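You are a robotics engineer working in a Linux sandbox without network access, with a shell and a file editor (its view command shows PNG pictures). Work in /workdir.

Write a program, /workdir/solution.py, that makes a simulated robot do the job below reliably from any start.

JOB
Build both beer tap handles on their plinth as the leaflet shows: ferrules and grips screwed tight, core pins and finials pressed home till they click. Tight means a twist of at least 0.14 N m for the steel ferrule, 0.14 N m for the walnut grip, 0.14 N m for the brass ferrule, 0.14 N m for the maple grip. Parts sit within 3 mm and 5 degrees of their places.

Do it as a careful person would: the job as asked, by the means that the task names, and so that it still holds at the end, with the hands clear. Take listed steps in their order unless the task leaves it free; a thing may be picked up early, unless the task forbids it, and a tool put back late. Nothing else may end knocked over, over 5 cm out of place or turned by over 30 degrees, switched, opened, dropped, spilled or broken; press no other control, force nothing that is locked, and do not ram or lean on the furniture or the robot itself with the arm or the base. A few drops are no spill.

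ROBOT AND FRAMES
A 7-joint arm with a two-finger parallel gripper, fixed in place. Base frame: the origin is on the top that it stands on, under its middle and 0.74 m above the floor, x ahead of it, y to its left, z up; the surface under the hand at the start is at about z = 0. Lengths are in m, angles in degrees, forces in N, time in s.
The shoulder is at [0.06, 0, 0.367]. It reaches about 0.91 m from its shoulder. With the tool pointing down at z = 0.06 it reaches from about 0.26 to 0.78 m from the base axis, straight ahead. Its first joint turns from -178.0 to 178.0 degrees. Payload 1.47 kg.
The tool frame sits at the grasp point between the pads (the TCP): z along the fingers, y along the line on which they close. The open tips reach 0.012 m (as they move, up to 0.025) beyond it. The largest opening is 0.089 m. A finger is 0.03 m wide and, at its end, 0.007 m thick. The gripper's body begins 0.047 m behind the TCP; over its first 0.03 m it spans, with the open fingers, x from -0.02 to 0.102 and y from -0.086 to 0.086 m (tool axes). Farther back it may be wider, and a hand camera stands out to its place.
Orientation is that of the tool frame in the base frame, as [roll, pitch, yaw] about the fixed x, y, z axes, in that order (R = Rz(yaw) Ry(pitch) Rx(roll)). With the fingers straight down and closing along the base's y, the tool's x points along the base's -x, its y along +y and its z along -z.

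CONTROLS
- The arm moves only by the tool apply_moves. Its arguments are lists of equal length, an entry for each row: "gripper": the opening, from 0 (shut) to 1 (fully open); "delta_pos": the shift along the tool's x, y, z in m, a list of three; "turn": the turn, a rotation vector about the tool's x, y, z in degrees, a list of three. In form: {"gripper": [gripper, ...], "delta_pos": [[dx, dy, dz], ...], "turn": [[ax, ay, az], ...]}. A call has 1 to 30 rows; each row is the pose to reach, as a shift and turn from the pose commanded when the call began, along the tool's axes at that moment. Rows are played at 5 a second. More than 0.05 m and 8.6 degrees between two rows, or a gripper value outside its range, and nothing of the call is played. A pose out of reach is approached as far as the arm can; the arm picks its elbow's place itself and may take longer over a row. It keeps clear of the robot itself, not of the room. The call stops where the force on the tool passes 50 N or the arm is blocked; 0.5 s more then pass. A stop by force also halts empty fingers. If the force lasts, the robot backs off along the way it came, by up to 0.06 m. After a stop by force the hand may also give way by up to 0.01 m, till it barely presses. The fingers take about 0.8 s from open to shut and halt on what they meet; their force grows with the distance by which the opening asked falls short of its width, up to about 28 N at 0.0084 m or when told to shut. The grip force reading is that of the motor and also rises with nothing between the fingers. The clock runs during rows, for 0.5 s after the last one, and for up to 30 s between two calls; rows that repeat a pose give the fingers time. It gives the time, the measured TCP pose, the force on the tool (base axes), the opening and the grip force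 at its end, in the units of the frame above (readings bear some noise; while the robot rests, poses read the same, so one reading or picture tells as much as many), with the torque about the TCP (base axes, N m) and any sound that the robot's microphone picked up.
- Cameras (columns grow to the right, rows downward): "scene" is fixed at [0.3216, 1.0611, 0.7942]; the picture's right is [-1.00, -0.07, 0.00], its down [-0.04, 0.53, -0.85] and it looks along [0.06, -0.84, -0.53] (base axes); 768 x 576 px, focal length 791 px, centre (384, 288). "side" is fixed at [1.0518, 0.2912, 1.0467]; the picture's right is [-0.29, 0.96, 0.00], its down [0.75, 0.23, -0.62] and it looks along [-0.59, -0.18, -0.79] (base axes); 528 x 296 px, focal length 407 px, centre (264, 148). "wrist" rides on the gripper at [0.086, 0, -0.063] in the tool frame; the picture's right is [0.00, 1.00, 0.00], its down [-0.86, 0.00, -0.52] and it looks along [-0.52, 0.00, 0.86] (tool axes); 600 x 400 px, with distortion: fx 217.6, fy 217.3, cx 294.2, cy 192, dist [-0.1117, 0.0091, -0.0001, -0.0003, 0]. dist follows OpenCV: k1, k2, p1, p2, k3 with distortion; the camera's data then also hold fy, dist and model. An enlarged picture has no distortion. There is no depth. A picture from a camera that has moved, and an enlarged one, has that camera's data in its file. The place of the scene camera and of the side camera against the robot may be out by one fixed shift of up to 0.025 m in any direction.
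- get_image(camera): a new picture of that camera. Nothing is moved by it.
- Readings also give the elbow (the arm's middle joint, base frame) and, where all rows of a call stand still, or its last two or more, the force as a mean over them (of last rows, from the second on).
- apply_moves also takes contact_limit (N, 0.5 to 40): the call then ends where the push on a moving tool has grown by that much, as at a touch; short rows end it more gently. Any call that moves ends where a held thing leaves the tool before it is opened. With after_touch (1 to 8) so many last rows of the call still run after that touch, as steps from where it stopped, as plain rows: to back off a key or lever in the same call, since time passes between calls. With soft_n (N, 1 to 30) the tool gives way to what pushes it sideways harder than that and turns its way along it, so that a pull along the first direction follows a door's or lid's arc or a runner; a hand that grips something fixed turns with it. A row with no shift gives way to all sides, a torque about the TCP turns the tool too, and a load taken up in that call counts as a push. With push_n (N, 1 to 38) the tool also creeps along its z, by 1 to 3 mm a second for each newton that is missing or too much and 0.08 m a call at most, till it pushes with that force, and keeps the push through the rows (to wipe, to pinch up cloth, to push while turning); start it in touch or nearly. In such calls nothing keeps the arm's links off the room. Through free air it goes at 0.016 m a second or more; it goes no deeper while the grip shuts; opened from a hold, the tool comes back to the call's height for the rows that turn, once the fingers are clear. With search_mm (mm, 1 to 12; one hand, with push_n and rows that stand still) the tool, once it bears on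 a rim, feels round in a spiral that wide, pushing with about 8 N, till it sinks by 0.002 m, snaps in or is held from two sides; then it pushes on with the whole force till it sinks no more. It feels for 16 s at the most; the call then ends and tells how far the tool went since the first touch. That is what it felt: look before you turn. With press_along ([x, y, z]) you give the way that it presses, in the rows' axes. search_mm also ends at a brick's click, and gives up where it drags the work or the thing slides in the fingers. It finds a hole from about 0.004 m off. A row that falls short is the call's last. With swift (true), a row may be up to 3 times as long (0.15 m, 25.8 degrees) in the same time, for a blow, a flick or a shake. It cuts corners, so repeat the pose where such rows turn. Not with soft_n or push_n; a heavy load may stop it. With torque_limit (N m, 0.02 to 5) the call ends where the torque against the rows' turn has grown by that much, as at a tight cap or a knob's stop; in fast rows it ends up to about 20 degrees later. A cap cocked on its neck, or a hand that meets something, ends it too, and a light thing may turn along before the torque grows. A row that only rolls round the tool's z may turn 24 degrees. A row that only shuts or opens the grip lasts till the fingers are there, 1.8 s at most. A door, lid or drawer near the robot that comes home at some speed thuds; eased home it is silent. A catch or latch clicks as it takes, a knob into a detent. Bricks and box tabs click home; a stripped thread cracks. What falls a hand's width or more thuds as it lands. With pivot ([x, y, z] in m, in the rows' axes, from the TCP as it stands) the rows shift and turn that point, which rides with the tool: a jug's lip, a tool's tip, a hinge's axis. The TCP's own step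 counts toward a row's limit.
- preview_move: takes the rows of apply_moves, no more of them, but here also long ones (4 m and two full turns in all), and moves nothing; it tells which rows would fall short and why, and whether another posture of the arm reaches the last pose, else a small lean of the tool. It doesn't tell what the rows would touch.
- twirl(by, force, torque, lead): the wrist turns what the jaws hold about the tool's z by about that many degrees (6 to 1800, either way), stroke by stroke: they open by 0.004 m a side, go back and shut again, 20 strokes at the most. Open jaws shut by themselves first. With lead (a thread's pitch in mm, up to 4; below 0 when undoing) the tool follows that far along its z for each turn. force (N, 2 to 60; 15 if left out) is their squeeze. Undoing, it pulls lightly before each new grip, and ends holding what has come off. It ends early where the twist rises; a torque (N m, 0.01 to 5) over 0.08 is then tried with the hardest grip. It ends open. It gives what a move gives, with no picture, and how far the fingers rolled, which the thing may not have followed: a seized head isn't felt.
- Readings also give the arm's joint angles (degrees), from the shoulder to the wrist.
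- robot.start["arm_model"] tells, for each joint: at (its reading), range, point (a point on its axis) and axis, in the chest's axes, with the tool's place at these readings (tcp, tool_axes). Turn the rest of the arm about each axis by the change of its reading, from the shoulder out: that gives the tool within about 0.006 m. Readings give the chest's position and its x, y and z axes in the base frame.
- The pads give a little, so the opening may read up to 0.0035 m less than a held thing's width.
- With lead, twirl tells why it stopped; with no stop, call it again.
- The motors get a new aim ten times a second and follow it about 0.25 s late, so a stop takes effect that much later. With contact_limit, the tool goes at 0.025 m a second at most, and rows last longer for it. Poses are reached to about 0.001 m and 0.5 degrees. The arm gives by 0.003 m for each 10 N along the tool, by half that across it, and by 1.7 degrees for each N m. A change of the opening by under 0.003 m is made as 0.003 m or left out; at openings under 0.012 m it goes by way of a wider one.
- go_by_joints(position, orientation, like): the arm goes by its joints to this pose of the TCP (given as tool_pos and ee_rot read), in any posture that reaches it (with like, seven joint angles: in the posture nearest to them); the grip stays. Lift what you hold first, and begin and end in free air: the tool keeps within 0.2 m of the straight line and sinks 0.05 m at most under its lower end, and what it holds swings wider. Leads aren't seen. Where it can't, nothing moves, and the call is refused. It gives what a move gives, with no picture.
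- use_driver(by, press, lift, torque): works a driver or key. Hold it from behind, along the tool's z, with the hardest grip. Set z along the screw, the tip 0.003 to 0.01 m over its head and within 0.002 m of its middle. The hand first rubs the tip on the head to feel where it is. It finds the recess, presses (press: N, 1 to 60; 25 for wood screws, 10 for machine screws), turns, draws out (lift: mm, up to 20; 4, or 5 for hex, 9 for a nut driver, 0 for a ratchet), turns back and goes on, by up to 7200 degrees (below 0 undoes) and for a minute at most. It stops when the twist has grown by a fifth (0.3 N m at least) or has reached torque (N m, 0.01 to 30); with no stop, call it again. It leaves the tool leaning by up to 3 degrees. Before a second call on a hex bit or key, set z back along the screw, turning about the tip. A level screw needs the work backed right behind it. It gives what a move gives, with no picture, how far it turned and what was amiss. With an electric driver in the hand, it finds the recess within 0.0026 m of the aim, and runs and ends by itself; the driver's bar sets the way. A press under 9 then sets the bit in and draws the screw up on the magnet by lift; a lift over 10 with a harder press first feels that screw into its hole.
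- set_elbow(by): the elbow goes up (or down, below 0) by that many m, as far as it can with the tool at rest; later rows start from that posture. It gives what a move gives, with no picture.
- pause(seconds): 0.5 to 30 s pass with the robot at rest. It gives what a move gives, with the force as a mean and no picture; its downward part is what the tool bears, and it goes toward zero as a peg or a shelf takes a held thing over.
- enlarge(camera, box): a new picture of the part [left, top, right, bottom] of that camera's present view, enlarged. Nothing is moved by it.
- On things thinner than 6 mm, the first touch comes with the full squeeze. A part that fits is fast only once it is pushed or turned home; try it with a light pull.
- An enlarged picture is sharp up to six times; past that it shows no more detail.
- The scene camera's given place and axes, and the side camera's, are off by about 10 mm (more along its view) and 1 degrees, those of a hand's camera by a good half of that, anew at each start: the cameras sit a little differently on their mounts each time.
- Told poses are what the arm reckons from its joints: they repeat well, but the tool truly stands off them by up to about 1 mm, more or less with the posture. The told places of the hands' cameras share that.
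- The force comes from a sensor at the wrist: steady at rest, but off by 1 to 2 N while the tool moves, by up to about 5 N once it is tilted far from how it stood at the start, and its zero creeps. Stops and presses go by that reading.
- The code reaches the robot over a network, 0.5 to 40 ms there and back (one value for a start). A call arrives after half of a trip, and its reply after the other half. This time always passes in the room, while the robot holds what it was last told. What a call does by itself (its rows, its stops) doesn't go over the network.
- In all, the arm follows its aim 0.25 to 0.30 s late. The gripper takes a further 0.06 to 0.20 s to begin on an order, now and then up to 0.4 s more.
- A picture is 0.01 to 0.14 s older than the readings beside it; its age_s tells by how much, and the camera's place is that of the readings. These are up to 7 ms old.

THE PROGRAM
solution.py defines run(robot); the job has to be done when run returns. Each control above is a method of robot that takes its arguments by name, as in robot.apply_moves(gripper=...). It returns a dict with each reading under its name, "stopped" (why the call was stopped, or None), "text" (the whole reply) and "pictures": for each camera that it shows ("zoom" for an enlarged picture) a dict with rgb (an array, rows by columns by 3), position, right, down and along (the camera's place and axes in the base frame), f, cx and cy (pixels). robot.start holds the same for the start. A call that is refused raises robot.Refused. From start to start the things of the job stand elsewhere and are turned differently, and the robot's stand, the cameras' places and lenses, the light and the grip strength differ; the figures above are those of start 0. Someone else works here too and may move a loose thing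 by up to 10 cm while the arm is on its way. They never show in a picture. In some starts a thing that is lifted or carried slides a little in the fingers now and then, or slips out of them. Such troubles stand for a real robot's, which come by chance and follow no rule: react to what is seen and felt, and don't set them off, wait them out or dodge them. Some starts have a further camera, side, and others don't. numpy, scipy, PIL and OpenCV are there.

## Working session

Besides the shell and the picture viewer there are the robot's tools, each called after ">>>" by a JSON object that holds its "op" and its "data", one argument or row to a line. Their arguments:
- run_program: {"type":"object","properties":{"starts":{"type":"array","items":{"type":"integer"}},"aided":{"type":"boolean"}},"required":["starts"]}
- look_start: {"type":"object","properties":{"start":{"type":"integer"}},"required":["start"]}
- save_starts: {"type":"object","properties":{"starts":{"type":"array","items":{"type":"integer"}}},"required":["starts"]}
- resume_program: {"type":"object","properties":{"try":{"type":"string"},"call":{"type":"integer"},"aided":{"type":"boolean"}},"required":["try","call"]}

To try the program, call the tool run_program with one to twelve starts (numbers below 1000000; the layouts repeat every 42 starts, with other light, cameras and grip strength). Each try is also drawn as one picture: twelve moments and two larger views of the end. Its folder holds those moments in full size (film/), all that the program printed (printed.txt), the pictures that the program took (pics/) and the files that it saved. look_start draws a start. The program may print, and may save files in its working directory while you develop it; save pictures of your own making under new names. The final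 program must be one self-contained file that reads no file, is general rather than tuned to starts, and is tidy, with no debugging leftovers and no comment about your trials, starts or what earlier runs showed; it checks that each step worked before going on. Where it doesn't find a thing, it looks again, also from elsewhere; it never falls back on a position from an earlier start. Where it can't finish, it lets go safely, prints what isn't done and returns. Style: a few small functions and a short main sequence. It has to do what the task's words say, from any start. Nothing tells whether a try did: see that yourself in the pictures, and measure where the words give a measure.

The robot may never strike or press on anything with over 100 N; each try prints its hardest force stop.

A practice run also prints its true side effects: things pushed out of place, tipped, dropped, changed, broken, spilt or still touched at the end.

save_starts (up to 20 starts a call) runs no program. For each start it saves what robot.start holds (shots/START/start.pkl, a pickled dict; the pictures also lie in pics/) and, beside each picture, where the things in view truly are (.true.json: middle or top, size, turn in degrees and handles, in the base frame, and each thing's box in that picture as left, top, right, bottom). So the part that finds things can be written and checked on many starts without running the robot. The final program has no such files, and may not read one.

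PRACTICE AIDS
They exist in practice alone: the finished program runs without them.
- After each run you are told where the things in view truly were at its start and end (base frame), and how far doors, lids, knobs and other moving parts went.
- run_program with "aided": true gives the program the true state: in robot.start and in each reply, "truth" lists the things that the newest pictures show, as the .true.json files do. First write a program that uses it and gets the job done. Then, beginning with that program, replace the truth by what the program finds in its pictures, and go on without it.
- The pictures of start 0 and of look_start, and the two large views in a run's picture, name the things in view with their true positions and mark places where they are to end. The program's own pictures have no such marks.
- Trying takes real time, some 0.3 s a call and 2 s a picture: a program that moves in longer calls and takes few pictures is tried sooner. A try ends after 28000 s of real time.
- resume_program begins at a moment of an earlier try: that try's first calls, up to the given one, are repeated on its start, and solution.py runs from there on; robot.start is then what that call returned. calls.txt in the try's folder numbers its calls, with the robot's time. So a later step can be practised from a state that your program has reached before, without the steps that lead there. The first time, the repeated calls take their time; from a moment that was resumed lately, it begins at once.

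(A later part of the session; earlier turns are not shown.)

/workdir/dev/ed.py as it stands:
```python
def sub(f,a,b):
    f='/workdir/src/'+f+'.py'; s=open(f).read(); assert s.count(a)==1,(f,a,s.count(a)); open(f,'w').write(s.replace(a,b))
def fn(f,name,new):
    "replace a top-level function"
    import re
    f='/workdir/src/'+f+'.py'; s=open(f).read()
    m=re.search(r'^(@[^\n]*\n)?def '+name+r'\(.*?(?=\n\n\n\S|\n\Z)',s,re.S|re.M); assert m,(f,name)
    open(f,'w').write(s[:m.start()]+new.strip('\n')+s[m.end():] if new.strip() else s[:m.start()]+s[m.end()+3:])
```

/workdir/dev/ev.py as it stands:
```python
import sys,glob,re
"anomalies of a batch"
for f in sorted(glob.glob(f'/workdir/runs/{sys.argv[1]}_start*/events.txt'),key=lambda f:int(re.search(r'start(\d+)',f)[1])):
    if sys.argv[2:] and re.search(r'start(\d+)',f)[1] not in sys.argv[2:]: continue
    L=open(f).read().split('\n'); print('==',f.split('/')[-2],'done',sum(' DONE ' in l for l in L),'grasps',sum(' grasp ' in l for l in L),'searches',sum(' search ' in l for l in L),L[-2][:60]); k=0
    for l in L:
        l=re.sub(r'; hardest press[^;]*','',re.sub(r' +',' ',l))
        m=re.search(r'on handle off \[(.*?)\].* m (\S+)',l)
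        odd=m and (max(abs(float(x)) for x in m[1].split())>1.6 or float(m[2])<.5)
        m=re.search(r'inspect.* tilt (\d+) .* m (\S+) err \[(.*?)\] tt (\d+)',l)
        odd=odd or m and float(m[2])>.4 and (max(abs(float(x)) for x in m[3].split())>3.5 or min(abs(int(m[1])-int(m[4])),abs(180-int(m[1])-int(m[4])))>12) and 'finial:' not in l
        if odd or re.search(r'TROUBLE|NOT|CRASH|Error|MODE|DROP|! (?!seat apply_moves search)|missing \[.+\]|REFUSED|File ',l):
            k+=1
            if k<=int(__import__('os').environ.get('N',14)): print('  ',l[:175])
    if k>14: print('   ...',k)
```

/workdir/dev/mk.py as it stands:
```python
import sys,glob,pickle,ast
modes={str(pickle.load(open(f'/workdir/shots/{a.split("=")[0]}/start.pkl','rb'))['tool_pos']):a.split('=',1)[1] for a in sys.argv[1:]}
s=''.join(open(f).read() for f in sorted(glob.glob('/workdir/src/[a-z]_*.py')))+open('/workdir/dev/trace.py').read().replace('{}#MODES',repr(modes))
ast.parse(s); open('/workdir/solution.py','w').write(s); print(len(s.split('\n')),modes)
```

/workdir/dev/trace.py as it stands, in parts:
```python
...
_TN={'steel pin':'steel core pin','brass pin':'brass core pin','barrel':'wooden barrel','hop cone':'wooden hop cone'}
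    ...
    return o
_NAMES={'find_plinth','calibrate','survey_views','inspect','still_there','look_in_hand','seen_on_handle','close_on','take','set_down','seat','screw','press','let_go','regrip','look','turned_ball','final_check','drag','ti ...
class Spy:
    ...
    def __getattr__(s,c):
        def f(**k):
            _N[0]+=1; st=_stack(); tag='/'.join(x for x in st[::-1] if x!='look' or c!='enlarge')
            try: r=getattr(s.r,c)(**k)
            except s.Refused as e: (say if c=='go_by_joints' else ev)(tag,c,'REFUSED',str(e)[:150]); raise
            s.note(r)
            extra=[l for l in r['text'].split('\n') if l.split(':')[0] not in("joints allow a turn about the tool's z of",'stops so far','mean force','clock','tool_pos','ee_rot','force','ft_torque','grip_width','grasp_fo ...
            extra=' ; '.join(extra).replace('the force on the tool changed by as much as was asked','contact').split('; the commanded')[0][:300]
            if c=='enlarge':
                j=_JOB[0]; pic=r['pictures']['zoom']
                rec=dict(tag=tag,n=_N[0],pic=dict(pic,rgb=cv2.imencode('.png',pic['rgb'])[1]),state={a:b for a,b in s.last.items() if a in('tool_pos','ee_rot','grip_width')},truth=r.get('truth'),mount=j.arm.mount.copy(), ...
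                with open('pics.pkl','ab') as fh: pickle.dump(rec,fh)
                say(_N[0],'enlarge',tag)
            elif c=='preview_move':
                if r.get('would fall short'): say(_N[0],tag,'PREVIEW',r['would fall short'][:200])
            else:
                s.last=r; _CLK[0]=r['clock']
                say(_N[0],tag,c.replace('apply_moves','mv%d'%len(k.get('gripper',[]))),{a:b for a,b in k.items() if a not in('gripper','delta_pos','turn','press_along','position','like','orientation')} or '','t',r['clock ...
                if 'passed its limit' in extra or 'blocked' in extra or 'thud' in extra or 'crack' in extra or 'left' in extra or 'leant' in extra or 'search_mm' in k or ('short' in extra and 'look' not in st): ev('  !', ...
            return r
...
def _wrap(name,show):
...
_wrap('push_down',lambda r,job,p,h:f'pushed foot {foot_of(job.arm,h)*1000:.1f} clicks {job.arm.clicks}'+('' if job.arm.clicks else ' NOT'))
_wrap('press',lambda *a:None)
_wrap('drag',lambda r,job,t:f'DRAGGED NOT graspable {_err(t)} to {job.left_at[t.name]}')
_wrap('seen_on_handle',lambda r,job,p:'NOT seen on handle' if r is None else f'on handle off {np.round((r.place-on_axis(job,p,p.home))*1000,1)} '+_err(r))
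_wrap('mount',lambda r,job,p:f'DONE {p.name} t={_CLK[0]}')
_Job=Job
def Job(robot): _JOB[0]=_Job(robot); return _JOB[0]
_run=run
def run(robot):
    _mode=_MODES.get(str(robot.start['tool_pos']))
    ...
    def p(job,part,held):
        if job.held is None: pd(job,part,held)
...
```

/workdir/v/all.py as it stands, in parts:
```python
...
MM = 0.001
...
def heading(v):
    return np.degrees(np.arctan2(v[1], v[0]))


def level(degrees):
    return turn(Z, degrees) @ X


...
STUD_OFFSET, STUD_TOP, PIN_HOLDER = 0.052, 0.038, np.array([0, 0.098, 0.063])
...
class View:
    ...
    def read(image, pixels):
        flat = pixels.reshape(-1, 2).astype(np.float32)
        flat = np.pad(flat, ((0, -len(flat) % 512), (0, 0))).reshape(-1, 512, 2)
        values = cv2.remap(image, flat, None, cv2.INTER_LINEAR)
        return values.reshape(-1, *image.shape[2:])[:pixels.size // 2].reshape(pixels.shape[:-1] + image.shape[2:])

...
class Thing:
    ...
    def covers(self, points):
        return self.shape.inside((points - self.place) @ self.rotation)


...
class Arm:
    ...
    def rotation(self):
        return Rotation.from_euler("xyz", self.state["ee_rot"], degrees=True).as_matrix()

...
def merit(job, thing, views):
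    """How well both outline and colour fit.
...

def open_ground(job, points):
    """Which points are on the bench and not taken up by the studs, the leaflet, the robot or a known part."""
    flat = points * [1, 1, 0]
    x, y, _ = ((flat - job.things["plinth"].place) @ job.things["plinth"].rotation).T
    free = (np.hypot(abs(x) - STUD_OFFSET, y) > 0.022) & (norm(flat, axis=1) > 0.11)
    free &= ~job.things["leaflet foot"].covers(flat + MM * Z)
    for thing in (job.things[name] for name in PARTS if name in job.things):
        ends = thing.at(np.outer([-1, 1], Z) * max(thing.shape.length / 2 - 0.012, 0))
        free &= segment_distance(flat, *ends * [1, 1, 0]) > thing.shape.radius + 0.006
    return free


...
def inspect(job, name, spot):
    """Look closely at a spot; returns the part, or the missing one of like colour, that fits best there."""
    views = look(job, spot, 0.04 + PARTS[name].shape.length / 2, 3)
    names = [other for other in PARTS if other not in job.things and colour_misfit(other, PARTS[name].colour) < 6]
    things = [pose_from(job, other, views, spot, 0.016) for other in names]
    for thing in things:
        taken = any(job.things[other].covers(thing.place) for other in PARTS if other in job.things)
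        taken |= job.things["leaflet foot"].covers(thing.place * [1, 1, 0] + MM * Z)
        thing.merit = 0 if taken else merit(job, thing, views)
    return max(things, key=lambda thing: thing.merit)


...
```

```bash
cd /workdir && python3 - <<'E'
import sys; sys.path.insert(0,'dev')
from ed import *
sub('i_parts','''def open_ground(job, points):
    """Which points are on the bench and not taken up by the studs, the leaflet, the robot or a known part."""
    flat = points * [1, 1, 0]
    x, y, _ = ((flat - job.things["plinth"].place) @ job.things["plinth"].rotation).T
    free = (np.hypot(abs(x) - STUD_OFFSET, y) > 0.022) & (norm(flat, axis=1) > 0.11)
    free &= ~job.things["leaflet foot"].covers(flat + MM * Z)
''','''def at_leaflet(job, points):
    """Which points are over the leaflet's foot or the lip along its front."""
    foot = job.things["leaflet foot"]
    return foot.covers(points * [1, 1, 0] + foot.rotation @ [0, 0.003, MM])


def open_ground(job, points):
    """Which points are on the bench and not taken up by the studs, the leaflet, the robot or a known part."""
    flat = points * [1, 1, 0]
    x, y, _ = ((flat - job.things["plinth"].place) @ job.things["plinth"].rotation).T
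    free = (np.hypot(abs(x) - STUD_OFFSET, y) > 0.022) & (norm(flat, axis=1) > 0.11) & ~at_leaflet(job, points)
''')
sub('j_stock','''        taken |= job.things["leaflet foot"].covers(thing.place * [1, 1, 0] + MM * Z)
        thing.merit = 0 if taken else merit(job, thing, views)''','''        thing.merit = 0 if taken or at_leaflet(job, thing.place) else merit(job, thing, views)''')
s=open('dev/trace.py').read()
s=s.replace("'drag','tighten','centre'}","'drag','touch_off','make_room'}")
s=s.replace("_wrap('press',lambda *a:None)","""_wrap('press',lambda *a:None)
_wrap('touch_off',lambda r,job,p,y:f'TOUCH OFF (NOT on) {p.name} held now {np.round(job.held.place*1000,1)}')
_wrap('make_room',lambda r,job:f'room made t={_CLK[0]}')
def _pin(r,job,name):
    u=_TRUTH.get(_TN.get(name,name))
    if 'pin' in name and u and u['tilt']>45:
        ax=job.arm.rotation@job.held.axis; return f"MODE lying pin: planned top heading {heading(ax):.0f} true {u['yaw']+90:.0f} -> "+('RIGHT' if ax@level(u['yaw']+90)>0 else 'WRONG')
_wrap('take',_pin)""")
s=s.replace("""'position','like','orientation')} or '',""","""'position','like','orientation')} or '',np.round(k['like']).astype(int).tolist() if 'like' in k else '',""")
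open('dev/trace.py','w').write(s)
E
grep -n "yaw" runs/024_start6/events.txt | head -3; python3 dev/mk.py "6=drop('steel pin','brass pin')" "21=drop('steel pin','brass pin')" "30=drop('steel pin','brass pin')"
```

```text
194:1992 ball axis [-0.69 -0.61 -0.39] heading -139 steel finial at [497.2 -25.7  14.8] tilt 113 sc 0.64 m 0.00 err [-0.8 -0.7 -0.2] tt 113 yaw 131.0
198:2027 ball axis [0. 0. 1.] heading 0 steel finial at [609.  207.8  13.8] tilt 0 sc 0.49 m 0.00 err [-0.  -0.2 -1.2] tt 0 yaw -99.0
1703 {'[0.3736, 0.1182, 0.2721]': "drop('steel pin','brass pin')", '[0.4506, -0.1064, 0.3081]': "drop('steel pin','brass pin')", '[0.4766, 0.2413, 0.2959]': "drop('steel pin','brass pin')"}
```

>>> {"op": "run_program", "data": {
  "starts": [6,14,23,5,28,30,21],
  "aided": true
}}

```text
start 6: the program ran to its end; ended at 2522 s after 1461 calls; force stops 0; side effects: none; picture: runs/026_start6/film.png
truly, at the start (base frame, m): red collar middle [0.385, -0.022, 0.006], turned -61.0 degrees; white collar middle [0.261, 0.03, 0.006], turned -47.0 degrees; wooden barrel middle [0.511, 0.161, 0.021], turned 113.0 degrees; black collar middle [0.092, -0.305, 0.019], turned 112.0 degrees; blue collar middle [0.337, -0.11, 0.006], turned -41.0 degrees; wooden hop cone middle [0.253, -0.226, 0.021], turned 7.0 degrees; steel ferrule middle [0.233, 0.114, 0.013], turned -33.0 degrees; walnut grip middle [0.542, 0.022, 0.016], turned -51.0 degrees; steel core pin middle [0.482, 0.055, 0.063], turned 46.0 degrees; steel finial middle [0.498, -0.025, 0.015], turned 131.0 degrees; brass ferrule middle [0.191, -0.016, 0.013], turned -41.0 degrees; maple grip middle [0.395, -0.126, 0.016], turned -8.0 degrees; brass core pin middle [0.157, -0.321, 0.063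], turned 40.0 degrees; brass finial middle [0.123, -0.359, 0.03], turned 9.0 degrees; barrel handle rack middle [0.411, 0.122, 0.02], turned -134.0 degrees
truly, at the end (base frame, m): red collar middle [0.31, -0.053, 0.116], turned -89.0 degrees; white collar middle [0.31, -0.053, 0.17], turned -76.0 degrees; wooden barrel middle [0.311, -0.053, 0.143], turned 55.0 degrees; black collar middle [0.237, -0.127, 0.116], turned 133.0 degrees; blue collar middle [0.237, -0.126, 0.17], turned -40.0 degrees; wooden hop cone middle [0.237, -0.126, 0.143], turned 20.0 degrees; steel ferrule middle [0.31, -0.053, 0.043], turned -152.0 degrees; walnut grip middle [0.31, -0.053, 0.079], turned 89.0 degrees; steel core pin middle [0.31, -0.053, 0.141], turned -25.0 degrees; steel finial middle [0.31, -0.053, 0.191], turned -134.0 degrees; brass ferrule middle [0.237, -0.127, 0.043], turned 90.0 degrees; maple grip middle [0.237, -0.127, 0.079], turned 43.0 degrees; brass core pin middle [0.237, -0.126, 0.141], turned 63.0 degrees; brass finial middle [0.237, -0.125, 0.193], turned 74.0 degrees; tap handle leaflet middle [0.459, -0.294, 0.133], turned -136.0 degrees; hop handle rack middle [0.094, -0.246, 0.02], turned -140.0 degrees
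steel pin: dropped on purpose; trying again
steel pin: the fingers did not get it; trying again
steel pin: it was not found; trying again
brass pin: dropped on purpose; trying again
black collar: no way to get the hand there; trying again
Both tap handles are built.

start 14: the program ran to its end; ended at 1536 s after 750 calls; force stops 0; side effects: none; picture: runs/026_start14/film.png
truly, at the start (base frame, m): red collar middle [0.139, 0.283, 0.02], turned 93.0 degrees; white collar middle [0.27, 0.428, 0.006], turned 17.0 degrees; wooden barrel middle [0.23, 0.022, 0.021], turned -104.0 degrees; black collar middle [0.799, 0.211, 0.006], turned -172.0 degrees; blue collar middle [0.398, 0.3, 0.006], turned -110.0 degrees; wooden hop cone middle [0.557, 0.299, 0.021], turned -172.0 degrees; steel ferrule middle [0.329, 0.052, 0.013], turned -85.0 degrees; walnut grip middle [0.284, 0.284, 0.015], turned 111.0 degrees; steel core pin middle [0.181, 0.294, 0.063], turned 177.0 degrees; steel finial middle [0.388, 0.033, 0.015], turned 50.0 degrees; brass ferrule middle [0.381, 0.114, 0.013], turned -33.0 degrees; maple grip middle [0.544, 0.216, 0.019], turned 143.0 degrees; brass core pin middle [0.634, 0.25, 0.063], turned 172.0 degrees; brass finial middle [0.715, 0.277, 0.016], turned -64.0 degrees; hop handle rack middle [0.62, 0.153, 0.02], turned -8.0 degrees
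truly, at the end (base frame, m): red collar middle [0.368, 0.207, 0.116], turned 117.0 degrees; white collar middle [0.368, 0.207, 0.17], turned -119.0 degrees; wooden barrel middle [0.368, 0.207, 0.143], turned -69.0 degrees; black collar middle [0.472, 0.207, 0.116], turned -158.0 degrees; blue collar middle [0.472, 0.207, 0.17], turned -109.0 degrees; wooden hop cone middle [0.472, 0.207, 0.143], turned -109.0 degrees; steel ferrule middle [0.368, 0.207, 0.043], turned -106.0 degrees; walnut grip middle [0.368, 0.207, 0.079], turned 48.0 degrees; steel core pin middle [0.368, 0.207, 0.141], turned -177.0 degrees; steel finial middle [0.367, 0.207, 0.191], turned 80.0 degrees; brass ferrule middle [0.472, 0.207, 0.043], turned -117.0 degrees; maple grip middle [0.472, 0.207, 0.079], turned -8.0 degrees; brass core pin middle [0.472, 0.207, 0.141], turned 174.0 degrees; brass finial middle [0.472, 0.208, 0.193], turned -78.0 degrees; barrel handle rack middle [0.175, 0.197, 0.02], turned -3.0 degrees
maple grip: it slipped; trying again
Both tap handles are built.

start 23: the program ran to its end; ended at 2031 s after 939 calls; force stops 1, the hardest at 50 N; side effects: none; picture: runs/026_start23/film.png
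truly, at the start (base frame, m): red collar middle [0.253, 0.439, 0.02], turned -13.0 degrees; white collar middle [0.345, 0.331, 0.02], turned 3.0 degrees; wooden barrel middle [0.21, 0.249, 0.021], turned -155.0 degrees; black collar middle [0.219, -0.236, 0.006], turned -133.0 degrees; blue collar middle [0.155, 0.05, 0.006], turned 14.0 degrees; wooden hop cone middle [0.166, 0.156, 0.021], turned 83.0 degrees; steel ferrule middle [0.365, 0.24, 0.013], turned -142.0 degrees; walnut grip middle [0.255, 0.51, 0.015], turned 5.0 degrees; steel core pin middle [0.356, 0.391, 0.063], turned 82.0 degrees; steel finial middle [0.343, 0.092, 0.015], turned 42.0 degrees; brass ferrule middle [0.408, -0.108, 0.013], turned 177.0 degrees; maple grip middle [0.378, 0.155, 0.016], turned -9.0 degrees; brass core pin middle [0.346, -0.074, 0.063], turned 93.0 degrees; brass finial middle [0.23, 0.005, 0.016], turned 161.0 degrees; barrel handle rack middle [0.259, 0.405, 0.02], turned -98.0 degrees; tap handle leaflet middle [0.522, 0.145, 0.133], turned -91.0 degrees
truly, at the end (base frame, m): red collar middle [0.257, 0.182, 0.116], turned -37.0 degrees; white collar middle [0.256, 0.183, 0.17], turned -2.0 degrees; wooden barrel middle [0.256, 0.182, 0.143], turned 142.0 degrees; black collar middle [0.257, 0.079, 0.116], turned -54.0 degrees; blue collar middle [0.155, 0.05, 0.006], turned 14.0 degrees; wooden hop cone middle [0.256, 0.078, 0.143], turned 107.0 degrees; steel ferrule middle [0.257, 0.182, 0.043], turned 150.0 degrees; walnut grip middle [0.257, 0.182, 0.079], turned 162.0 degrees; steel core pin middle [0.257, 0.182, 0.142], turned 76.0 degrees; steel finial middle [0.343, 0.092, 0.015], turned 42.0 degrees; brass ferrule middle [0.257, 0.078, 0.043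], turned 157.0 degrees; maple grip middle [0.257, 0.078, 0.079], turned -98.0 degrees; brass core pin middle [0.256, 0.078, 0.142], turned 127.0 degrees; brass finial middle [0.23, 0.005, 0.016], turned 161.0 degrees; hop handle rack middle [0.248, -0.08, 0.02], turned -86.0 degrees
brass ferrule: it slipped; trying again
brass ferrule: it slipped; trying again
maple grip: it slipped; trying again
red collar: the fingers did not get it; trying again
blue collar: no way to get the hand there; trying again
blue collar: no way to get the hand there; trying again
blue collar: no way to get the hand there; trying again
blue collar: no way to get the hand there; trying again
blue collar: no way to get the hand there; trying again
blue collar: no way to get the hand there; trying again
blue collar: no way to get the hand there; trying again
blue collar: no way to get the hand there; trying again
Stopped: the blue collar could not be fitted. Not done: blue collar, steel finial, brass finial

start 5: the program ran to its end; ended at 1688 s after 861 calls; force stops 0; side effects: none; picture: runs/026_start5/film.png
truly, at the start (base frame, m): red collar middle [0.605, -0.119, 0.006], turned 151.0 degrees; white collar middle [0.26, 0.012, 0.006], turned 45.0 degrees; wooden barrel middle [0.289, 0.197, 0.021], turned 112.0 degrees; black collar middle [0.332, -0.165, 0.006], turned -43.0 degrees; blue collar middle [0.231, -0.26, 0.02], turned 155.0 degrees; wooden hop cone middle [0.169, -0.178, 0.022], turned 1.0 degrees; steel ferrule middle [0.407, -0.115, 0.013], turned 63.0 degrees; walnut grip middle [0.641, 0.14, 0.016], turned 31.0 degrees; steel core pin middle [0.499, 0.003, 0.063], turned 45.0 degrees; steel finial middle [0.305, 0.072, 0.015],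 turned -110.0 degrees; brass ferrule middle [0.16, -0.043, 0.013], turned -134.0 degrees; maple grip middle [0.02, -0.326, 0.016], turned -87.0 degrees; brass core pin middle [0.199, -0.324, 0.063], turned 49.0 degrees; brass finial middle [0.158, 0.059, 0.016], turned 152.0 degrees; tap handle leaflet middle [0.413, -0.329, 0.133], turned -136.0 degrees; hop handle rack middle [0.125, -0.26, 0.02], turned -131.0 degrees
truly, at the end (base frame, m): red collar middle [0.31, -0.053, 0.116], turned 99.0 degrees; white collar middle [0.31, -0.053, 0.17], turned -58.0 degrees; wooden barrel middle [0.31, -0.053, 0.143], turned 69.0 degrees; black collar middle [0.237, -0.126, 0.116], turned -27.0 degrees; blue collar middle [0.237, -0.125, 0.17], turned -179.0 degrees; wooden hop cone middle [0.237, -0.126, 0.143], turned 87.0 degrees; steel ferrule middle [0.31, -0.053, 0.043], turned 112.0 degrees; walnut grip middle [0.31, -0.053, 0.079], turned -137.0 degrees; steel core pin middle [0.31, -0.053, 0.141], turned 50.0 degrees; steel finial middle [0.31, -0.053, 0.191], turned -176.0 degrees; brass ferrule middle [0.237, -0.127, 0.043], turned 56.0 degrees; maple grip middle [0.237, -0.127, 0.079], turned 62.0 degrees; brass core pin middle [0.237, -0.126, 0.141], turned 89.0 degrees; brass finial middle [0.238, -0.125, 0.193], turned 91.0 degrees; tap handle leaflet middle [0.413, -0.329, 0.133], turned -136.0 degrees; hop handle rack middle [0.125, -0.26, 0.02], turned -131.0 degrees
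Both tap handles are built.

start 28: the program ran to its end; ended at 1663 s after 835 calls; force stops 0; side effects: none; picture: runs/026_start28/film.png
truly, at the start (base frame, m): red collar middle [0.284, 0.115, 0.006], turned 39.0 degrees; white collar middle [0.513, -0.162, 0.006], turned -158.0 degrees; wooden barrel middle [0.124, -0.17, 0.021], turned 115.0 degrees; black collar middle [0.046, -0.331, 0.017], turned 176.0 degrees; blue collar middle [0.287, -0.266, 0.006], turned -162.0 degrees; wooden hop cone middle [-0.133, -0.353, 0.021], turned 177.0 degrees; steel ferrule middle [0.24, -0.327, 0.013], turned -132.0 degrees; walnut grip middle [0.47, 0.017, 0.016], turned 167.0 degrees; steel core pin middle [0.428, -0.138, 0.063], turned 45.0 degrees; steel finial middle [0.194, -0.072, 0.015], turned -169.0 degrees; brass ferrule middle [0.097, -0.537, 0.013], turned 73.0 degrees; maple grip middle [0.266, -0.375, 0.015], turned -15.0 degrees; brass core pin middle [0.004, -0.412, 0.063], turned 28.0 degrees; brass finial middle [-0.116, -0.266, 0.028], turned 28.0 degrees; tap handle leaflet middle [0.393, -0.421, 0.133], turned -135.0 degrees; hop handle rack middle [-0.043, -0.326, 0.02], turned -152.0 degrees
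truly, at the end (base frame, m): red collar middle [0.24, -0.194, 0.116], turned -27.0 degrees; white collar middle [0.239, -0.194, 0.17], turned -151.0 degrees; wooden barrel middle [0.24, -0.194, 0.143], turned -168.0 degrees; black collar middle [0.166, -0.268, 0.116], turned -109.0 degrees; blue collar middle [0.167, -0.267, 0.17], turned -169.0 degrees; wooden hop cone middle [0.166, -0.268, 0.143], turned -78.0 degrees; steel ferrule middle [0.24, -0.195, 0.043], turned -113.0 degrees; walnut grip middle [0.24, -0.195, 0.079], turned 51.0 degrees; steel core pin middle [0.239, -0.194, 0.141], turned 49.0 degrees; steel finial middle [0.239, -0.194, 0.191], turned 169.0 degrees; brass ferrule middle [0.166, -0.268, 0.043], turned -105.0 degrees; maple grip middle [0.166, -0.268, 0.079], turned -39.0 degrees; brass core pin middle [0.167, -0.268, 0.141], turned 75.0 degrees; brass finial middle [0.167, -0.267, 0.193], turned 77.0 degrees; tap handle leaflet middle [0.393, -0.421, 0.133], turned -135.0 degrees
walnut grip: it slipped; trying again
black collar: it slipped; trying again
Both tap handles are built.

start 30: the program ran to its end; ended at 873 s after 720 calls; force stops 1, the hardest at 50 N; side effects: none; picture: runs/026_start30/film.png
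truly, at the start (base frame, m): red collar middle [0.24, 0.363, 0.02], turned -172.0 degrees; white collar middle [0.168, 0.049, 0.006], turned -123.0 degrees; wooden barrel middle [0.296, 0.195, 0.021], turned -10.0 degrees; black collar middle [0.788, 0.357, 0.006], turned -63.0 degrees; blue collar middle [0.439, 0.214, 0.006], turned 90.0 degrees; wooden hop cone middle [0.419, 0.409, 0.021], turned -147.0 degrees; steel ferrule middle [0.077, 0.386, 0.013], turned -104.0 degrees; walnut grip middle [0.349, 0.218, 0.016], turned -106.0 degrees; steel core pin middle [0.178, 0.418, 0.063], turned -179.0 degrees; steel finial middle [0.362, 0.17, 0.015], turned -64.0 degrees; brass ferrule middle [0.555, 0.263, 0.013], turned 99.0 degrees; maple grip middle [0.786, 0.273, 0.016], turned -10.0 degrees; brass core pin middle [0.645, 0.4, 0.063], turned 180.0 degrees; brass finial middle [0.484, 0.385, 0.016], turned 69.0 degrees; hop handle rack middle [0.645, 0.302, 0.02], turned 0.0 degrees; tap handle leaflet middle [0.455, 0.574, 0.133], turned -1.0 degrees
truly, at the end (base frame, m): red collar middle [0.24, 0.363, 0.02], turned -172.0 degrees; white collar middle [0.168, 0.049, 0.006], turned -123.0 degrees; wooden barrel middle [0.296, 0.195, 0.021], turned -10.0 degrees; black collar middle [0.788, 0.357, 0.006], turned -63.0 degrees; blue collar middle [0.428, 0.22, 0.006], turned 98.0 degrees; wooden hop cone middle [0.419, 0.409, 0.021], turned -147.0 degrees; steel ferrule middle [0.368, 0.307, 0.043], turned 87.0 degrees; walnut grip middle [0.325, 0.219, 0.016], turned -131.0 degrees; steel core pin middle [0.178, 0.418, 0.063], turned -179.0 degrees; steel finial middle [0.362, 0.17, 0.015], turned -64.0 degrees; brass ferrule middle [0.377, 0.219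, 0.019], turned -106.0 degrees; maple grip middle [0.786, 0.273, 0.016], turned -10.0 degrees; brass core pin middle [0.645, 0.4, 0.063], turned 180.0 degrees; brass finial middle [0.484, 0.385, 0.016], turned 69.0 degrees
brass ferrule: it slipped; trying again
brass ferrule: it was not found; trying again
brass ferrule: it was not found; trying again
Stopped: the arm met something. Not done: brass ferrule, walnut grip, maple grip, steel pin, brass pin, red collar, black collar, barrel, hop cone, white collar, blue collar, steel finial, brass finial

start 21: the program ran to its end; ended at 1928 s after 1002 calls; force stops 0; side effects: tap pin a was dropped, not set down; tap pin b was dropped, not set down; picture: runs/026_start21/film.png
truly, at the start (base frame, m): red collar middle [0.309, 0.053, 0.006], turned 169.0 degrees; white collar middle [0.127, -0.392, 0.006], turned 98.0 degrees; wooden barrel middle [0.161, -0.099, 0.02], turned -91.0 degrees; black collar middle [0.222, -0.416, 0.006], turned 159.0 degrees; blue collar middle [0.423, -0.497, 0.015], turned -100.0 degrees; wooden hop cone middle [0.239, -0.289, 0.021], turned 173.0 degrees; steel ferrule middle [0.404, 0.014, 0.013], turned -178.0 degrees; walnut grip middle [0.374, -0.246, 0.016], turned -141.0 degrees; steel core pin middle [0.415, -0.103, 0.063], turned 88.0 degrees; steel finial middle [0.311, -0.111, 0.029], turned -105.0 degrees; brass ferrule middle [0.386, -0.422, 0.013], turned -48.0 degrees; maple grip middle [0.432, -0.339, 0.016], turned 44.0 degrees; brass core pin middle [0.398, -0.567, 0.063], turned 92.0 degrees; brass finial middle [0.446, -0.623, 0.016], turned -103.0 degrees; barrel handle rack middle [0.317, -0.1, 0.02], turned -92.0 degrees;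 tap handle leaflet middle [0.576, -0.32, 0.133], turned -90.0 degrees
truly, at the end (base frame, m): red collar middle [0.307, -0.268, 0.116], turned 104.0 degrees; white collar middle [0.308, -0.267, 0.17], turned 134.0 degrees; wooden barrel middle [0.307, -0.267, 0.143], turned -59.0 degrees; black collar middle [0.307, -0.372, 0.116], turned 143.0 degrees; blue collar middle [0.307, -0.371, 0.17], turned -132.0 degrees; wooden hop cone middle [0.307, -0.371, 0.143], turned -57.0 degrees; steel ferrule middle [0.307, -0.268, 0.043], turned 58.0 degrees; walnut grip middle [0.307, -0.268, 0.079], turned 64.0 degrees; steel core pin middle [0.307, -0.267, 0.141], turned 77.0 degrees; steel finial middle [0.307, -0.267, 0.191], turned -125.0 degrees; brass ferrule middle [0.307, -0.372, 0.043], turned -166.0 degrees; maple grip middle [0.307, -0.372, 0.079], turned 56.0 degrees; brass core pin middle [0.307, -0.371, 0.141], turned 71.0 degrees; brass finial middle [0.307, -0.37, 0.193], turned -162.0 degrees
steel pin: dropped on purpose; trying again
brass pin: dropped on purpose; trying again
brass pin: it slipped; trying again
Both tap handles are built.
```

```bash
cd /workdir && N=30 python3 dev/ev.py 026
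```

```text
== 026_start5 done 14 grasps 20 searches 5 861 END mem 369 cpu 296 t 1687.8
   215 TROUBLE in enter no way to get the hand there
   222 DRAGGED NOT graspable brass ferrule at [160.3 -42. 11.7] tilt 90 sc 0.67 m 0.66 err [-2.7 3. -1.3] tt 90 to [ 0.1899 -0.0312 0.0117]
   827 pushed foot 172.6 clicks 0 NOT
   860 on handle off [1.4 1.8 1.1] brass finial at [ 239. -124.5 193.1] tilt 0 sc 0.72 m 0.71 err [1. 0.5 0.1] tt 1
== 026_start6 done 14 grasps 24 searches 5 1461 END mem 436 cpu 613 t 2522.4
   0 MODE drop('steel pin','brass pin')
   398 DROPPING steel pin [ 0.3803 -0.0082 0.2302]
   399 ! seat apply_moves heard: thud
   400 TROUBLE in seat dropped on purpose
   408 NOT seen on handle
   486 MODE lying pin: planned top heading -158 true 22 -> WRONG
   533 NOT seen on handle
   634 inspect steel pin: steel pin at [246. -52.1 20. ] tilt 90 sc 0.35 m 0.42 err [ -64. 0.9 -122. ] tt 1
   643 TROUBLE in close_on the fingers did not get it
   643 TROUBLE in take the fingers did not get it
   652 on handle off [-1.1 -0.3 -0.3] steel pin at [308.2 -53.4 140.7] tilt 0 sc 0.36 m 0.49 err [-1.8 -0.4 -1.3] tt 1
   668 NOT seen on handle
   768 stock taken t=1619.9 missing ['steel pin']
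   932 stock taken t=1795.0 missing ['steel pin']
   932 TROUBLE in take it was not found
   940 on handle off [-0.4 -0.2 3.2] steel pin at [308.9 -53.4 144.2] tilt 0 sc 0.37 m 0.51 err [-1.1 -0.4 2.2] tt 1
   965 DROPPING brass pin [ 0.1847 -0.2528 0.2299]
   966 ! seat apply_moves heard: thud
   967 TROUBLE in seat dropped on purpose
   977 NOT seen on handle
   1140 TROUBLE in enter no way to get the hand there
   1140 TROUBLE in seat no way to get the hand there
   1150 ! set_down apply_moves out of reach, approached as far as the arm can: row 19 (row 19: the arm would meet the robot's body; short by 0.016 m and 1.0 degrees)
   1151 ! set_down apply_moves out of reach, approached as far as the arm can: row 1 (row 1: the arm would meet the robot's body; short by 0.046 m and 4.0 degrees)
   1163 NOT seen on handle
   1251 on handle off [-0.2 0.3 -0. ] hop cone at [ 235.4 -126.3 143. ] tilt 0 sc 0.53 m 0.44 err [-0.6 0.7 -0. ] tt 0
   1255 NOT still there white collar
   1427 pushed foot 172.0 clicks 0 NOT
   ... 28
== 026_start14 done 14 grasps 19 searches 5 750 END mem 377 cpu 264 t 1536.2
   312 ! take apply_moves stopped in row 6: the held thing left the tool
   312 TROUBLE in take it slipped
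   320 NOT seen on handle
   470 on handle off [-1.9 0. -0.5] steel pin at [365.8 206.8 140.5] tilt 0 sc 0.44 m 0.58 err [-1.2 -0.2 -1.5] tt 1
== 026_start21 done 14 grasps 23 searches 8 1002 END mem 374 cpu 375 t 1927.5
   0 MODE drop('steel pin','brass pin')
   385 DROPPING steel pin [ 0.384 -0.1493 0.2303]
   386 ! seat apply_moves heard: thud
   387 TROUBLE in seat dropped on purpose
   397 NOT seen on handle
   456 DROPPING brass pin [ 0.3669 -0.4967 0.2297]
   457 ! seat apply_moves heard: thud
   458 TROUBLE in seat dropped on purpose
   468 NOT seen on handle
   539 MODE lying pin: planned top heading 135 true -48 -> WRONG
   543 ! seat go_by_joints heard: thud ; stopped: the held thing left the tool
   543 TROUBLE in enter it slipped
   543 TROUBLE in seat it slipped
   551 NOT seen on handle
   636 MODE lying pin: planned top heading 121 true -59 -> WRONG
   786 on handle off [2. 0.3 0.6] barrel at [ 309.4 -265.3 143.6] tilt 0 sc 0.77 m 0.72 err [1.4 2.7 0.6] tt 180
   ... 16
== 026_start23 done 11 grasps 22 searches 7 939 END mem 369 cpu 896 t 2030.8
   221 ! take apply_moves stopped in row 5: the held thing left the tool
   221 TROUBLE in take it slipped
   229 NOT seen on handle
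   349 ! seat go_by_joints stopped: the held thing left the tool
   349 TROUBLE in enter it slipped
   349 TROUBLE in seat it slipped
   357 NOT seen on handle
   503 ! make_room/take/close_on apply_moves stopped in row 1: the force on the tool passed its limit at 50 N (the readings are from after the stop)
   503 TROUBLE in close_on the arm met something
   503 TROUBLE in take the arm met something
   505 ! make_room/let_go apply_moves out of reach, approached as far as the arm can: row 4 (row 4: the arm would meet the robot's body; short by 0.01 m and 0.0 degrees)
   594 ! seat go_by_joints heard: thud ; stopped: the held thing left the tool
   594 TROUBLE in enter it slipped
   594 TROUBLE in seat it slipped
   602 NOT seen on handle
   681 on handle off [-1.6 0.1 1.7] steel pin at [254.9 182.9 142.7] tilt 0 sc 0.38 m 0.52 err [-1.1 1.9 0.7] tt 2
   727 TROUBLE in close_on the fingers did not get it
   727 TROUBLE in take the fingers did not get it
   735 NOT seen on handle
   866 TROUBLE in enter no way to get the hand there
   867 TROUBLE in enter no way to get the hand there
   867 TROUBLE in drag no way to get the hand there
   867 TROUBLE in take no way to get the hand there
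   875 NOT seen on handle
   875 TROUBLE in enter no way to get the hand there
   876 TROUBLE in enter no way to get the hand there
   876 TROUBLE in drag no way to get the hand there
   876 TROUBLE in take no way to get the hand there
   884 NOT seen on handle
   884 TROUBLE in enter no way to get the hand there
   ... 60
== 026_start28 done 14 grasps 23 searches 9 835 END mem 360 cpu 265 t 1663.5
   277 ! take apply_moves stopped in row 6: the held thing left the tool
   277 TROUBLE in take it slipped
   285 NOT seen on handle
   295 NOT still there walnut grip
   454 TOUCH OFF (NOT on) steel pin held now [ 0.1 0. 54.8]
   589 ! seat go_by_joints heard: thud ; stopped: the held thing left the tool
   589 TROUBLE in enter it slipped
   589 TROUBLE in seat it slipped
   597 NOT seen on handle
   732 on handle off [-1.8 0.4 0.4] blue collar at [ 162.6 -266.4 170.4] tilt 0 sc 0.77 m 0.72 err [-1.4 0.6 0.4] tt 1
   801 pushed foot 172.6 clicks 0 NOT
   834 on handle off [1.7 0.2 1.2] brass finial at [ 166.1 -266.5 193.2] tilt 0 sc 0.75 m 0.72 err [-0.9 0.5 0.2] tt 1
== 026_start30 done 1 grasps 3 searches 0 720 END mem 389 cpu 242 t 872.6
   0 MODE drop('steel pin','brass pin')
   245 ! set_down apply_moves heard: thud ; stopped in row 2: the held thing left the tool
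   245 TROUBLE in enter it slipped
   245 TROUBLE in set_down it slipped
   253 NOT seen on handle
   331 stock taken t=543.9 missing ['brass ferrule']
   570 stock taken t=716.5 missing ['brass ferrule']
   570 TROUBLE in take it was not found
   578 NOT seen on handle
   652 stock taken t=831.1 missing ['brass ferrule']
   689 ! take/survey_views/look go_by_joints stopped: the force on the tool passed its limit at 50 N (the readings are from after the stop) (hand on the robot's body)
   691 ! take/survey_views/look go_by_joints stopped: the arm was blocked (hand on the robot's body)
   693 ! take/survey_views/look go_by_joints stopped: the arm was blocked (hand on the robot's body)
   695 ! take/survey_views/look go_by_joints stopped: the arm was blocked (arm near the robot's body)
   697 ! take/survey_views/look go_by_joints stopped: the arm was blocked (hand on the robot's body)
   701 ! take/survey_views/look go_by_joints stopped: the arm was blocked (hand on the robot's body)
   709 ! take/survey_views/look go_by_joints stopped: the arm was blocked (hand on the robot's body)
   711 ! take/inspect/look go_by_joints stopped: the arm was blocked (arm near the robot's body)
   711 TROUBLE in inspect the arm met something
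   713 ! take/inspect/look go_by_joints stopped: the arm was blocked (hand on the robot's body)
   713 TROUBLE in inspect the arm met something
   715 ! take/inspect/look go_by_joints stopped: the arm was blocked (hand on the robot's body)
   715 TROUBLE in inspect the arm met something
   717 ! take/inspect/look go_by_joints stopped: the arm was blocked (arm near the robot's body)
   717 TROUBLE in inspect the arm met something
   717 stock taken t=869.5 missing ['brass ferrule']
   717 TROUBLE in take it was not found
   719 ! let_go apply_moves stopped in row 4: the arm was blocked (arm near the robot's body)
   719 TROUBLE in mount the arm met something
   720 ! apply_moves out of reach, approached as far as the arm can: row 1 (row 1: the arm would meet the robot's body; short by 0.031 m and 0.0 degrees)
   ... 30
```

```bash
cd /workdir && grep -n -i "pin" runs/026_start6/events.txt | cut -c1-200 | tail -42; echo; grep -i "pin" runs/026_start21/events.txt | cut -c1-200 | tail -32; echo;  grep -i "steel pin" runs/024_start6/events.txt | cut -c1-200 | tail -12
```

```text
67:486 MODE lying pin: planned top heading -158 true 22 -> WRONG
68:497 seated steel pin foot 103.7
71:539 inspect steel pin: steel pin at [295.1 -69.5  71.7] tilt 0 sc 0.14 m 0.21 err [-14.9 -16.5 -70.3] tt 1
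72:586 inspect steel pin: steel pin at [492.3  35.5  43.8] tilt 47 sc 0.26 m -0.37 err [182.3  88.5 -98.2] tt 1
73:592 inspect steel pin: steel pin at [ 155.8 -321.4   60.7] tilt 0 sc 0.37 m 0.00 err [-154.2 -268.4  -81.3] tt 1
74:598 inspect steel pin: steel pin at [500.7  36.    4.9] tilt 90 sc 0.33 m 0.05 err [ 190.7   89.  -137.1] tt 1
75:604 inspect steel pin: steel pin at [488.2  20.5  17.3] tilt 94 sc 0.34 m 0.05 err [ 178.2   73.5 -124.7] tt 1
76:612 inspect steel pin: steel pin at [ 145.5 -183.3    4.9] tilt 90 sc 0.31 m 0.12 err [-164.5 -130.3 -137.1] tt 1
77:622 inspect steel pin: steel pin at [ 130.7 -169.6    4.9] tilt 90 sc 0.29 m 0.08 err [-179.3 -116.6 -137.1] tt 1
78:628 inspect steel pin: steel pin at [505.5  40.6   4.9] tilt 90 sc 0.31 m 0.08 err [ 195.5   93.6 -137.1] tt 1
79:634 inspect steel pin: steel pin at [246.  -52.1  20. ] tilt 90 sc 0.35 m 0.42 err [ -64.     0.9 -122. ] tt 1
81:637 grasp steel pin cost 19.0 fits 0 pitch -112 w 10+16 tilt -18 side 36 roll 54 in hand [20.  0. 22.]
84:652 on handle off [-1.1 -0.3 -0.3] steel pin at [308.2 -53.4 140.7] tilt 0 sc 0.36 m 0.49 err [-1.8 -0.4 -1.3] tt 1
87:674 inspect steel pin: steel pin at [295.6 -69.7  59.7] tilt 0 sc 0.13 m -0.21 err [-14.4 -16.7 -82.3] tt 1
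88:720 inspect steel pin: steel pin at [494.7  38.3  44.3] tilt 46 sc 0.26 m -0.49 err [184.7  91.3 -97.7] tt 1
89:726 inspect steel pin: steel pin at [ 155.8 -321.2   61.6] tilt 0 sc 0.37 m 0.00 err [-154.2 -268.2  -80.4] tt 1
90:732 inspect steel pin: steel pin at [500.1  35.    4.9] tilt 90 sc 0.34 m 0.08 err [ 190.1   88.  -137.1] tt 1
91:738 inspect steel pin: steel pin at [496.3  29.2  16.6] tilt 85 sc 0.31 m 0.06 err [ 186.3   82.2 -125.4] tt 1
92:746 inspect steel pin: steel pin at [ 144.8 -190.7   13.8] tilt 90 sc 0.44 m -0.00 err [-165.2 -137.7 -128.2] tt 1
93:754 inspect steel pin: steel pin at [ 131.5 -166.3    4.9] tilt 90 sc 0.40 m 0.22 err [-178.5 -113.3 -137.1] tt 1
94:762 inspect steel pin: steel pin at [ 150.  -113.3   57.1] tilt 45 sc 0.20 m 0.06 err [-160.   -60.3  -84.9] tt 1
95:768 inspect steel pin: steel pin at [ 135.9 -117.3   51.5] tilt 47 sc 0.32 m -0.44 err [-174.1  -64.3  -90.5] tt 1
96:768 stock taken t=1619.9 missing ['steel pin']
97:828 inspect steel pin: steel pin at [497.3  41.5  18.2] tilt 70 sc 0.28 m -0.59 err [ 187.3   94.5 -123.8] tt 1
98:834 inspect steel pin: steel pin at [ 155.8 -321.4   60.5] tilt 0 sc 0.39 m 0.00 err [-154.2 -268.4  -81.5] tt 1
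99:840 inspect steel pin: steel pin at [ 161.8 -209.8   12.4] tilt 90 sc 0.42 m 0.21 err [-148.2 -156.8 -129.6] tt 1
100:846 inspect steel pin: steel pin at [491.2  32.1   4.9] tilt 90 sc 0.24 m -0.15 err [ 181.2   85.1 -137.1] tt 1
101:852 inspect steel pin: steel pin at [116.1  18.8  24.9] tilt 69 sc 0.19 m 0.06 err [-193.9   71.8 -117.1] tt 1
102:858 inspect steel pin: steel pin at [122.7  42.9  42.8] tilt 45 sc 0.18 m 0.03 err [-187.3   95.9  -99.2] tt 1
103:864 inspect steel pin: steel pin at [118.2  48.5  36.1] tilt 44 sc 0.21 m 0.06 err [-191.8  101.5 -105.9] tt 1
104:932 inspect steel pin: steel pin at [ -9.5 140.   49.8] tilt 0 sc 0.01 m 0.13 err [-319.5  193.   -92.2] tt 1
105:932 stock taken t=1795.0 missing ['steel pin']
107:940 on handle off [-0.4 -0.2  3.2] steel pin at [308.9 -53.4 144.2] tilt 0 sc 0.37 m 0.51 err [-1.1 -0.4  2.2] tt 1
109:956 on handle off [-0.6 -0.3 -1.2] steel pin at [308.6 -53.4 139.8] tilt 0 sc 0.41 m 0.53 err [-1.4 -0.4 -2.2] tt 1
110:956 DONE steel pin t=1824.6
111:959 grasp brass pin cost 0.2 fits 1 pitch 0 w 10+16 tilt 0 side 0 roll 1 in hand [ 0.  0. 25.]
112:965 DROPPING brass pin [ 0.1847 -0.2528  0.2299]
116:987 inspect brass pin: brass pin at [ 183.1 -253.2   60.7] tilt 0 sc 0.58 m 0.72 err [-0.9  0.8 -2.3] tt 0
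117:990 grasp brass pin cost 0.2 fits 1 pitch 0 w 10+16 tilt 0 side 0 roll 4 in hand [ 0.  0. 25.]
119:1005 seated brass pin foot 100.6
121:1032 on handle off [-1.5  1.  -0.2] brass pin at [ 234.2 -125.6  140.8] tilt 0 sc 0.50 m 0.64 err [-1.8  0.4 -1.2] tt 1
122:1032 DONE brass pin t=1909.0

0 MODE drop('steel pin','brass pin')
59 inspect steel pin: steel pin at [ 415.4 -100.9   62.2] tilt 0 sc 0.51 m 0.65 err [ 0.4  2.1 -0.8] tt 0
65 inspect brass pin: brass pin at [ 398.2 -564.2   61.7] tilt 0 sc 0.44 m 0.59 err [ 0.2  2.8 -1.3] tt 0
379 grasp steel pin cost 0.2 fits 1 pitch 0 w 10+16 tilt 0 side 0 roll 4 in hand [ 0.  0. 25.]
385 DROPPING steel pin [ 0.384  -0.1493  0.2303]
403 inspect steel pin: steel pin at [ 385.2 -145.8   61.6] tilt 0 sc 0.64 m 0.79 err [ 0.2  2.2 -1.4] tt 0
406 grasp steel pin cost 0.2 fits 1 pitch 0 w 10+16 tilt 0 side 0 roll 0 in hand [ 0.  0. 25.]
419 seated steel pin foot 97.0
447 on handle off [-0.1  1.4  0.3] steel pin at [ 307.3 -264.2  141.3] tilt 0 sc 0.36 m 0.50 err [0.3 2.8 0.3] tt 2
447 DONE steel pin t=1070.1
450 grasp brass pin cost 0.2 fits 1 pitch 0 w 10+16 tilt 0 side 0 roll -1 in hand [ 0.  0. 25.]
456 DROPPING brass pin [ 0.3669 -0.4967  0.2297]
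474 inspect brass pin: brass pin at [ 357.9 -490.4   14.1] tilt 89 sc 0.37 m -0.40 err [ 58.9 -30.4   9.1] tt 90
519 inspect brass pin: brass pin at [ 397.3 -566.7   47.3] tilt 22 sc 0.31 m -0.10 err [  98.3 -106.7   42.3] tt 90
525 inspect brass pin: brass pin at [ 435.8 -109.9    1.6] tilt 90 sc 0.23 m -0.16 err [136.8 350.1  -3.4] tt 90
531 inspect brass pin: brass pin at [ 300.3 -456.6    4.9] tilt 90 sc 0.44 m 0.50 err [ 1.3  3.4 -0.1] tt 90
534 grasp brass pin cost 7.4 fits 1 pitch 82 w 10+8 tilt -7 side 12 roll -163 in hand [-5.  0. 27.]
539 MODE lying pin: planned top heading 135 true -48 -> WRONG
560 inspect brass pin: brass pin at [ 296.1 -413.4    5. ] tilt 89 sc 0.25 m -0.03 err [-116.9  -40.4    0. ] tt 90
604 inspect brass pin: brass pin at [ 415.7 -558.7   18.4] tilt 90 sc 0.24 m -0.27 err [   2.7 -185.7   13.4] tt 90
610 inspect brass pin: brass pin at [ 414.5 -105.1   53. ] tilt 22 sc 0.30 m -0.17 err [  1.5 267.9  48. ] tt 90
616 inspect brass pin: brass pin at [ 360.9 -271.4   44.2] tilt 22 sc 0.35 m -0.12 err [-52.1 101.6  39.2] tt 90
622 inspect brass pin: brass pin at [ 352.5 -302.1   23.2] tilt 70 sc 0.29 m -0.23 err [-60.5  70.9  18.2] tt 90
628 inspect brass pin: brass pin at [ 415.3 -369.5    4.9] tilt 90 sc 0.60 m 0.67 err [ 2.3  3.5 -0.1] tt 90
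631 grasp brass pin cost 5.6 fits 1 pitch 82 w 10+16 tilt -8 side 0 roll 167 in hand [-5.  0. 24.]
636 MODE lying pin: planned top heading 121 true -59 -> WRONG
644 seated brass pin foot 104.0
686 on handle off [0.8 1.1 0.2] brass pin at [ 308.6 -368.5  141.2] tilt 0 sc 0.54 m 0.68 err [ 1.6  2.5 -0.8] tt 1
686 DONE brass pin t=1472.7

62 inspect steel pin: steel pin at [481.4  54.2  62. ] tilt 0 sc 0.47 m 0.61 err [-0.6 -0.8 -1. ] tt 0
388 grasp steel pin cost 0.2 fits 1 pitch 0 w 10+16 tilt 0 side 0 roll 5 in hand [ 0.  0. 47.]
400 seated steel pin foot 97.8
421 on handle off [-1.1  0.  -1.9] steel pin at [308.4 -53.1 139.1] tilt 0 sc 0.36 m 0.50 err [-1.6 -0.1 -1.9] tt 1
421 DONE steel pin t=996.3
```

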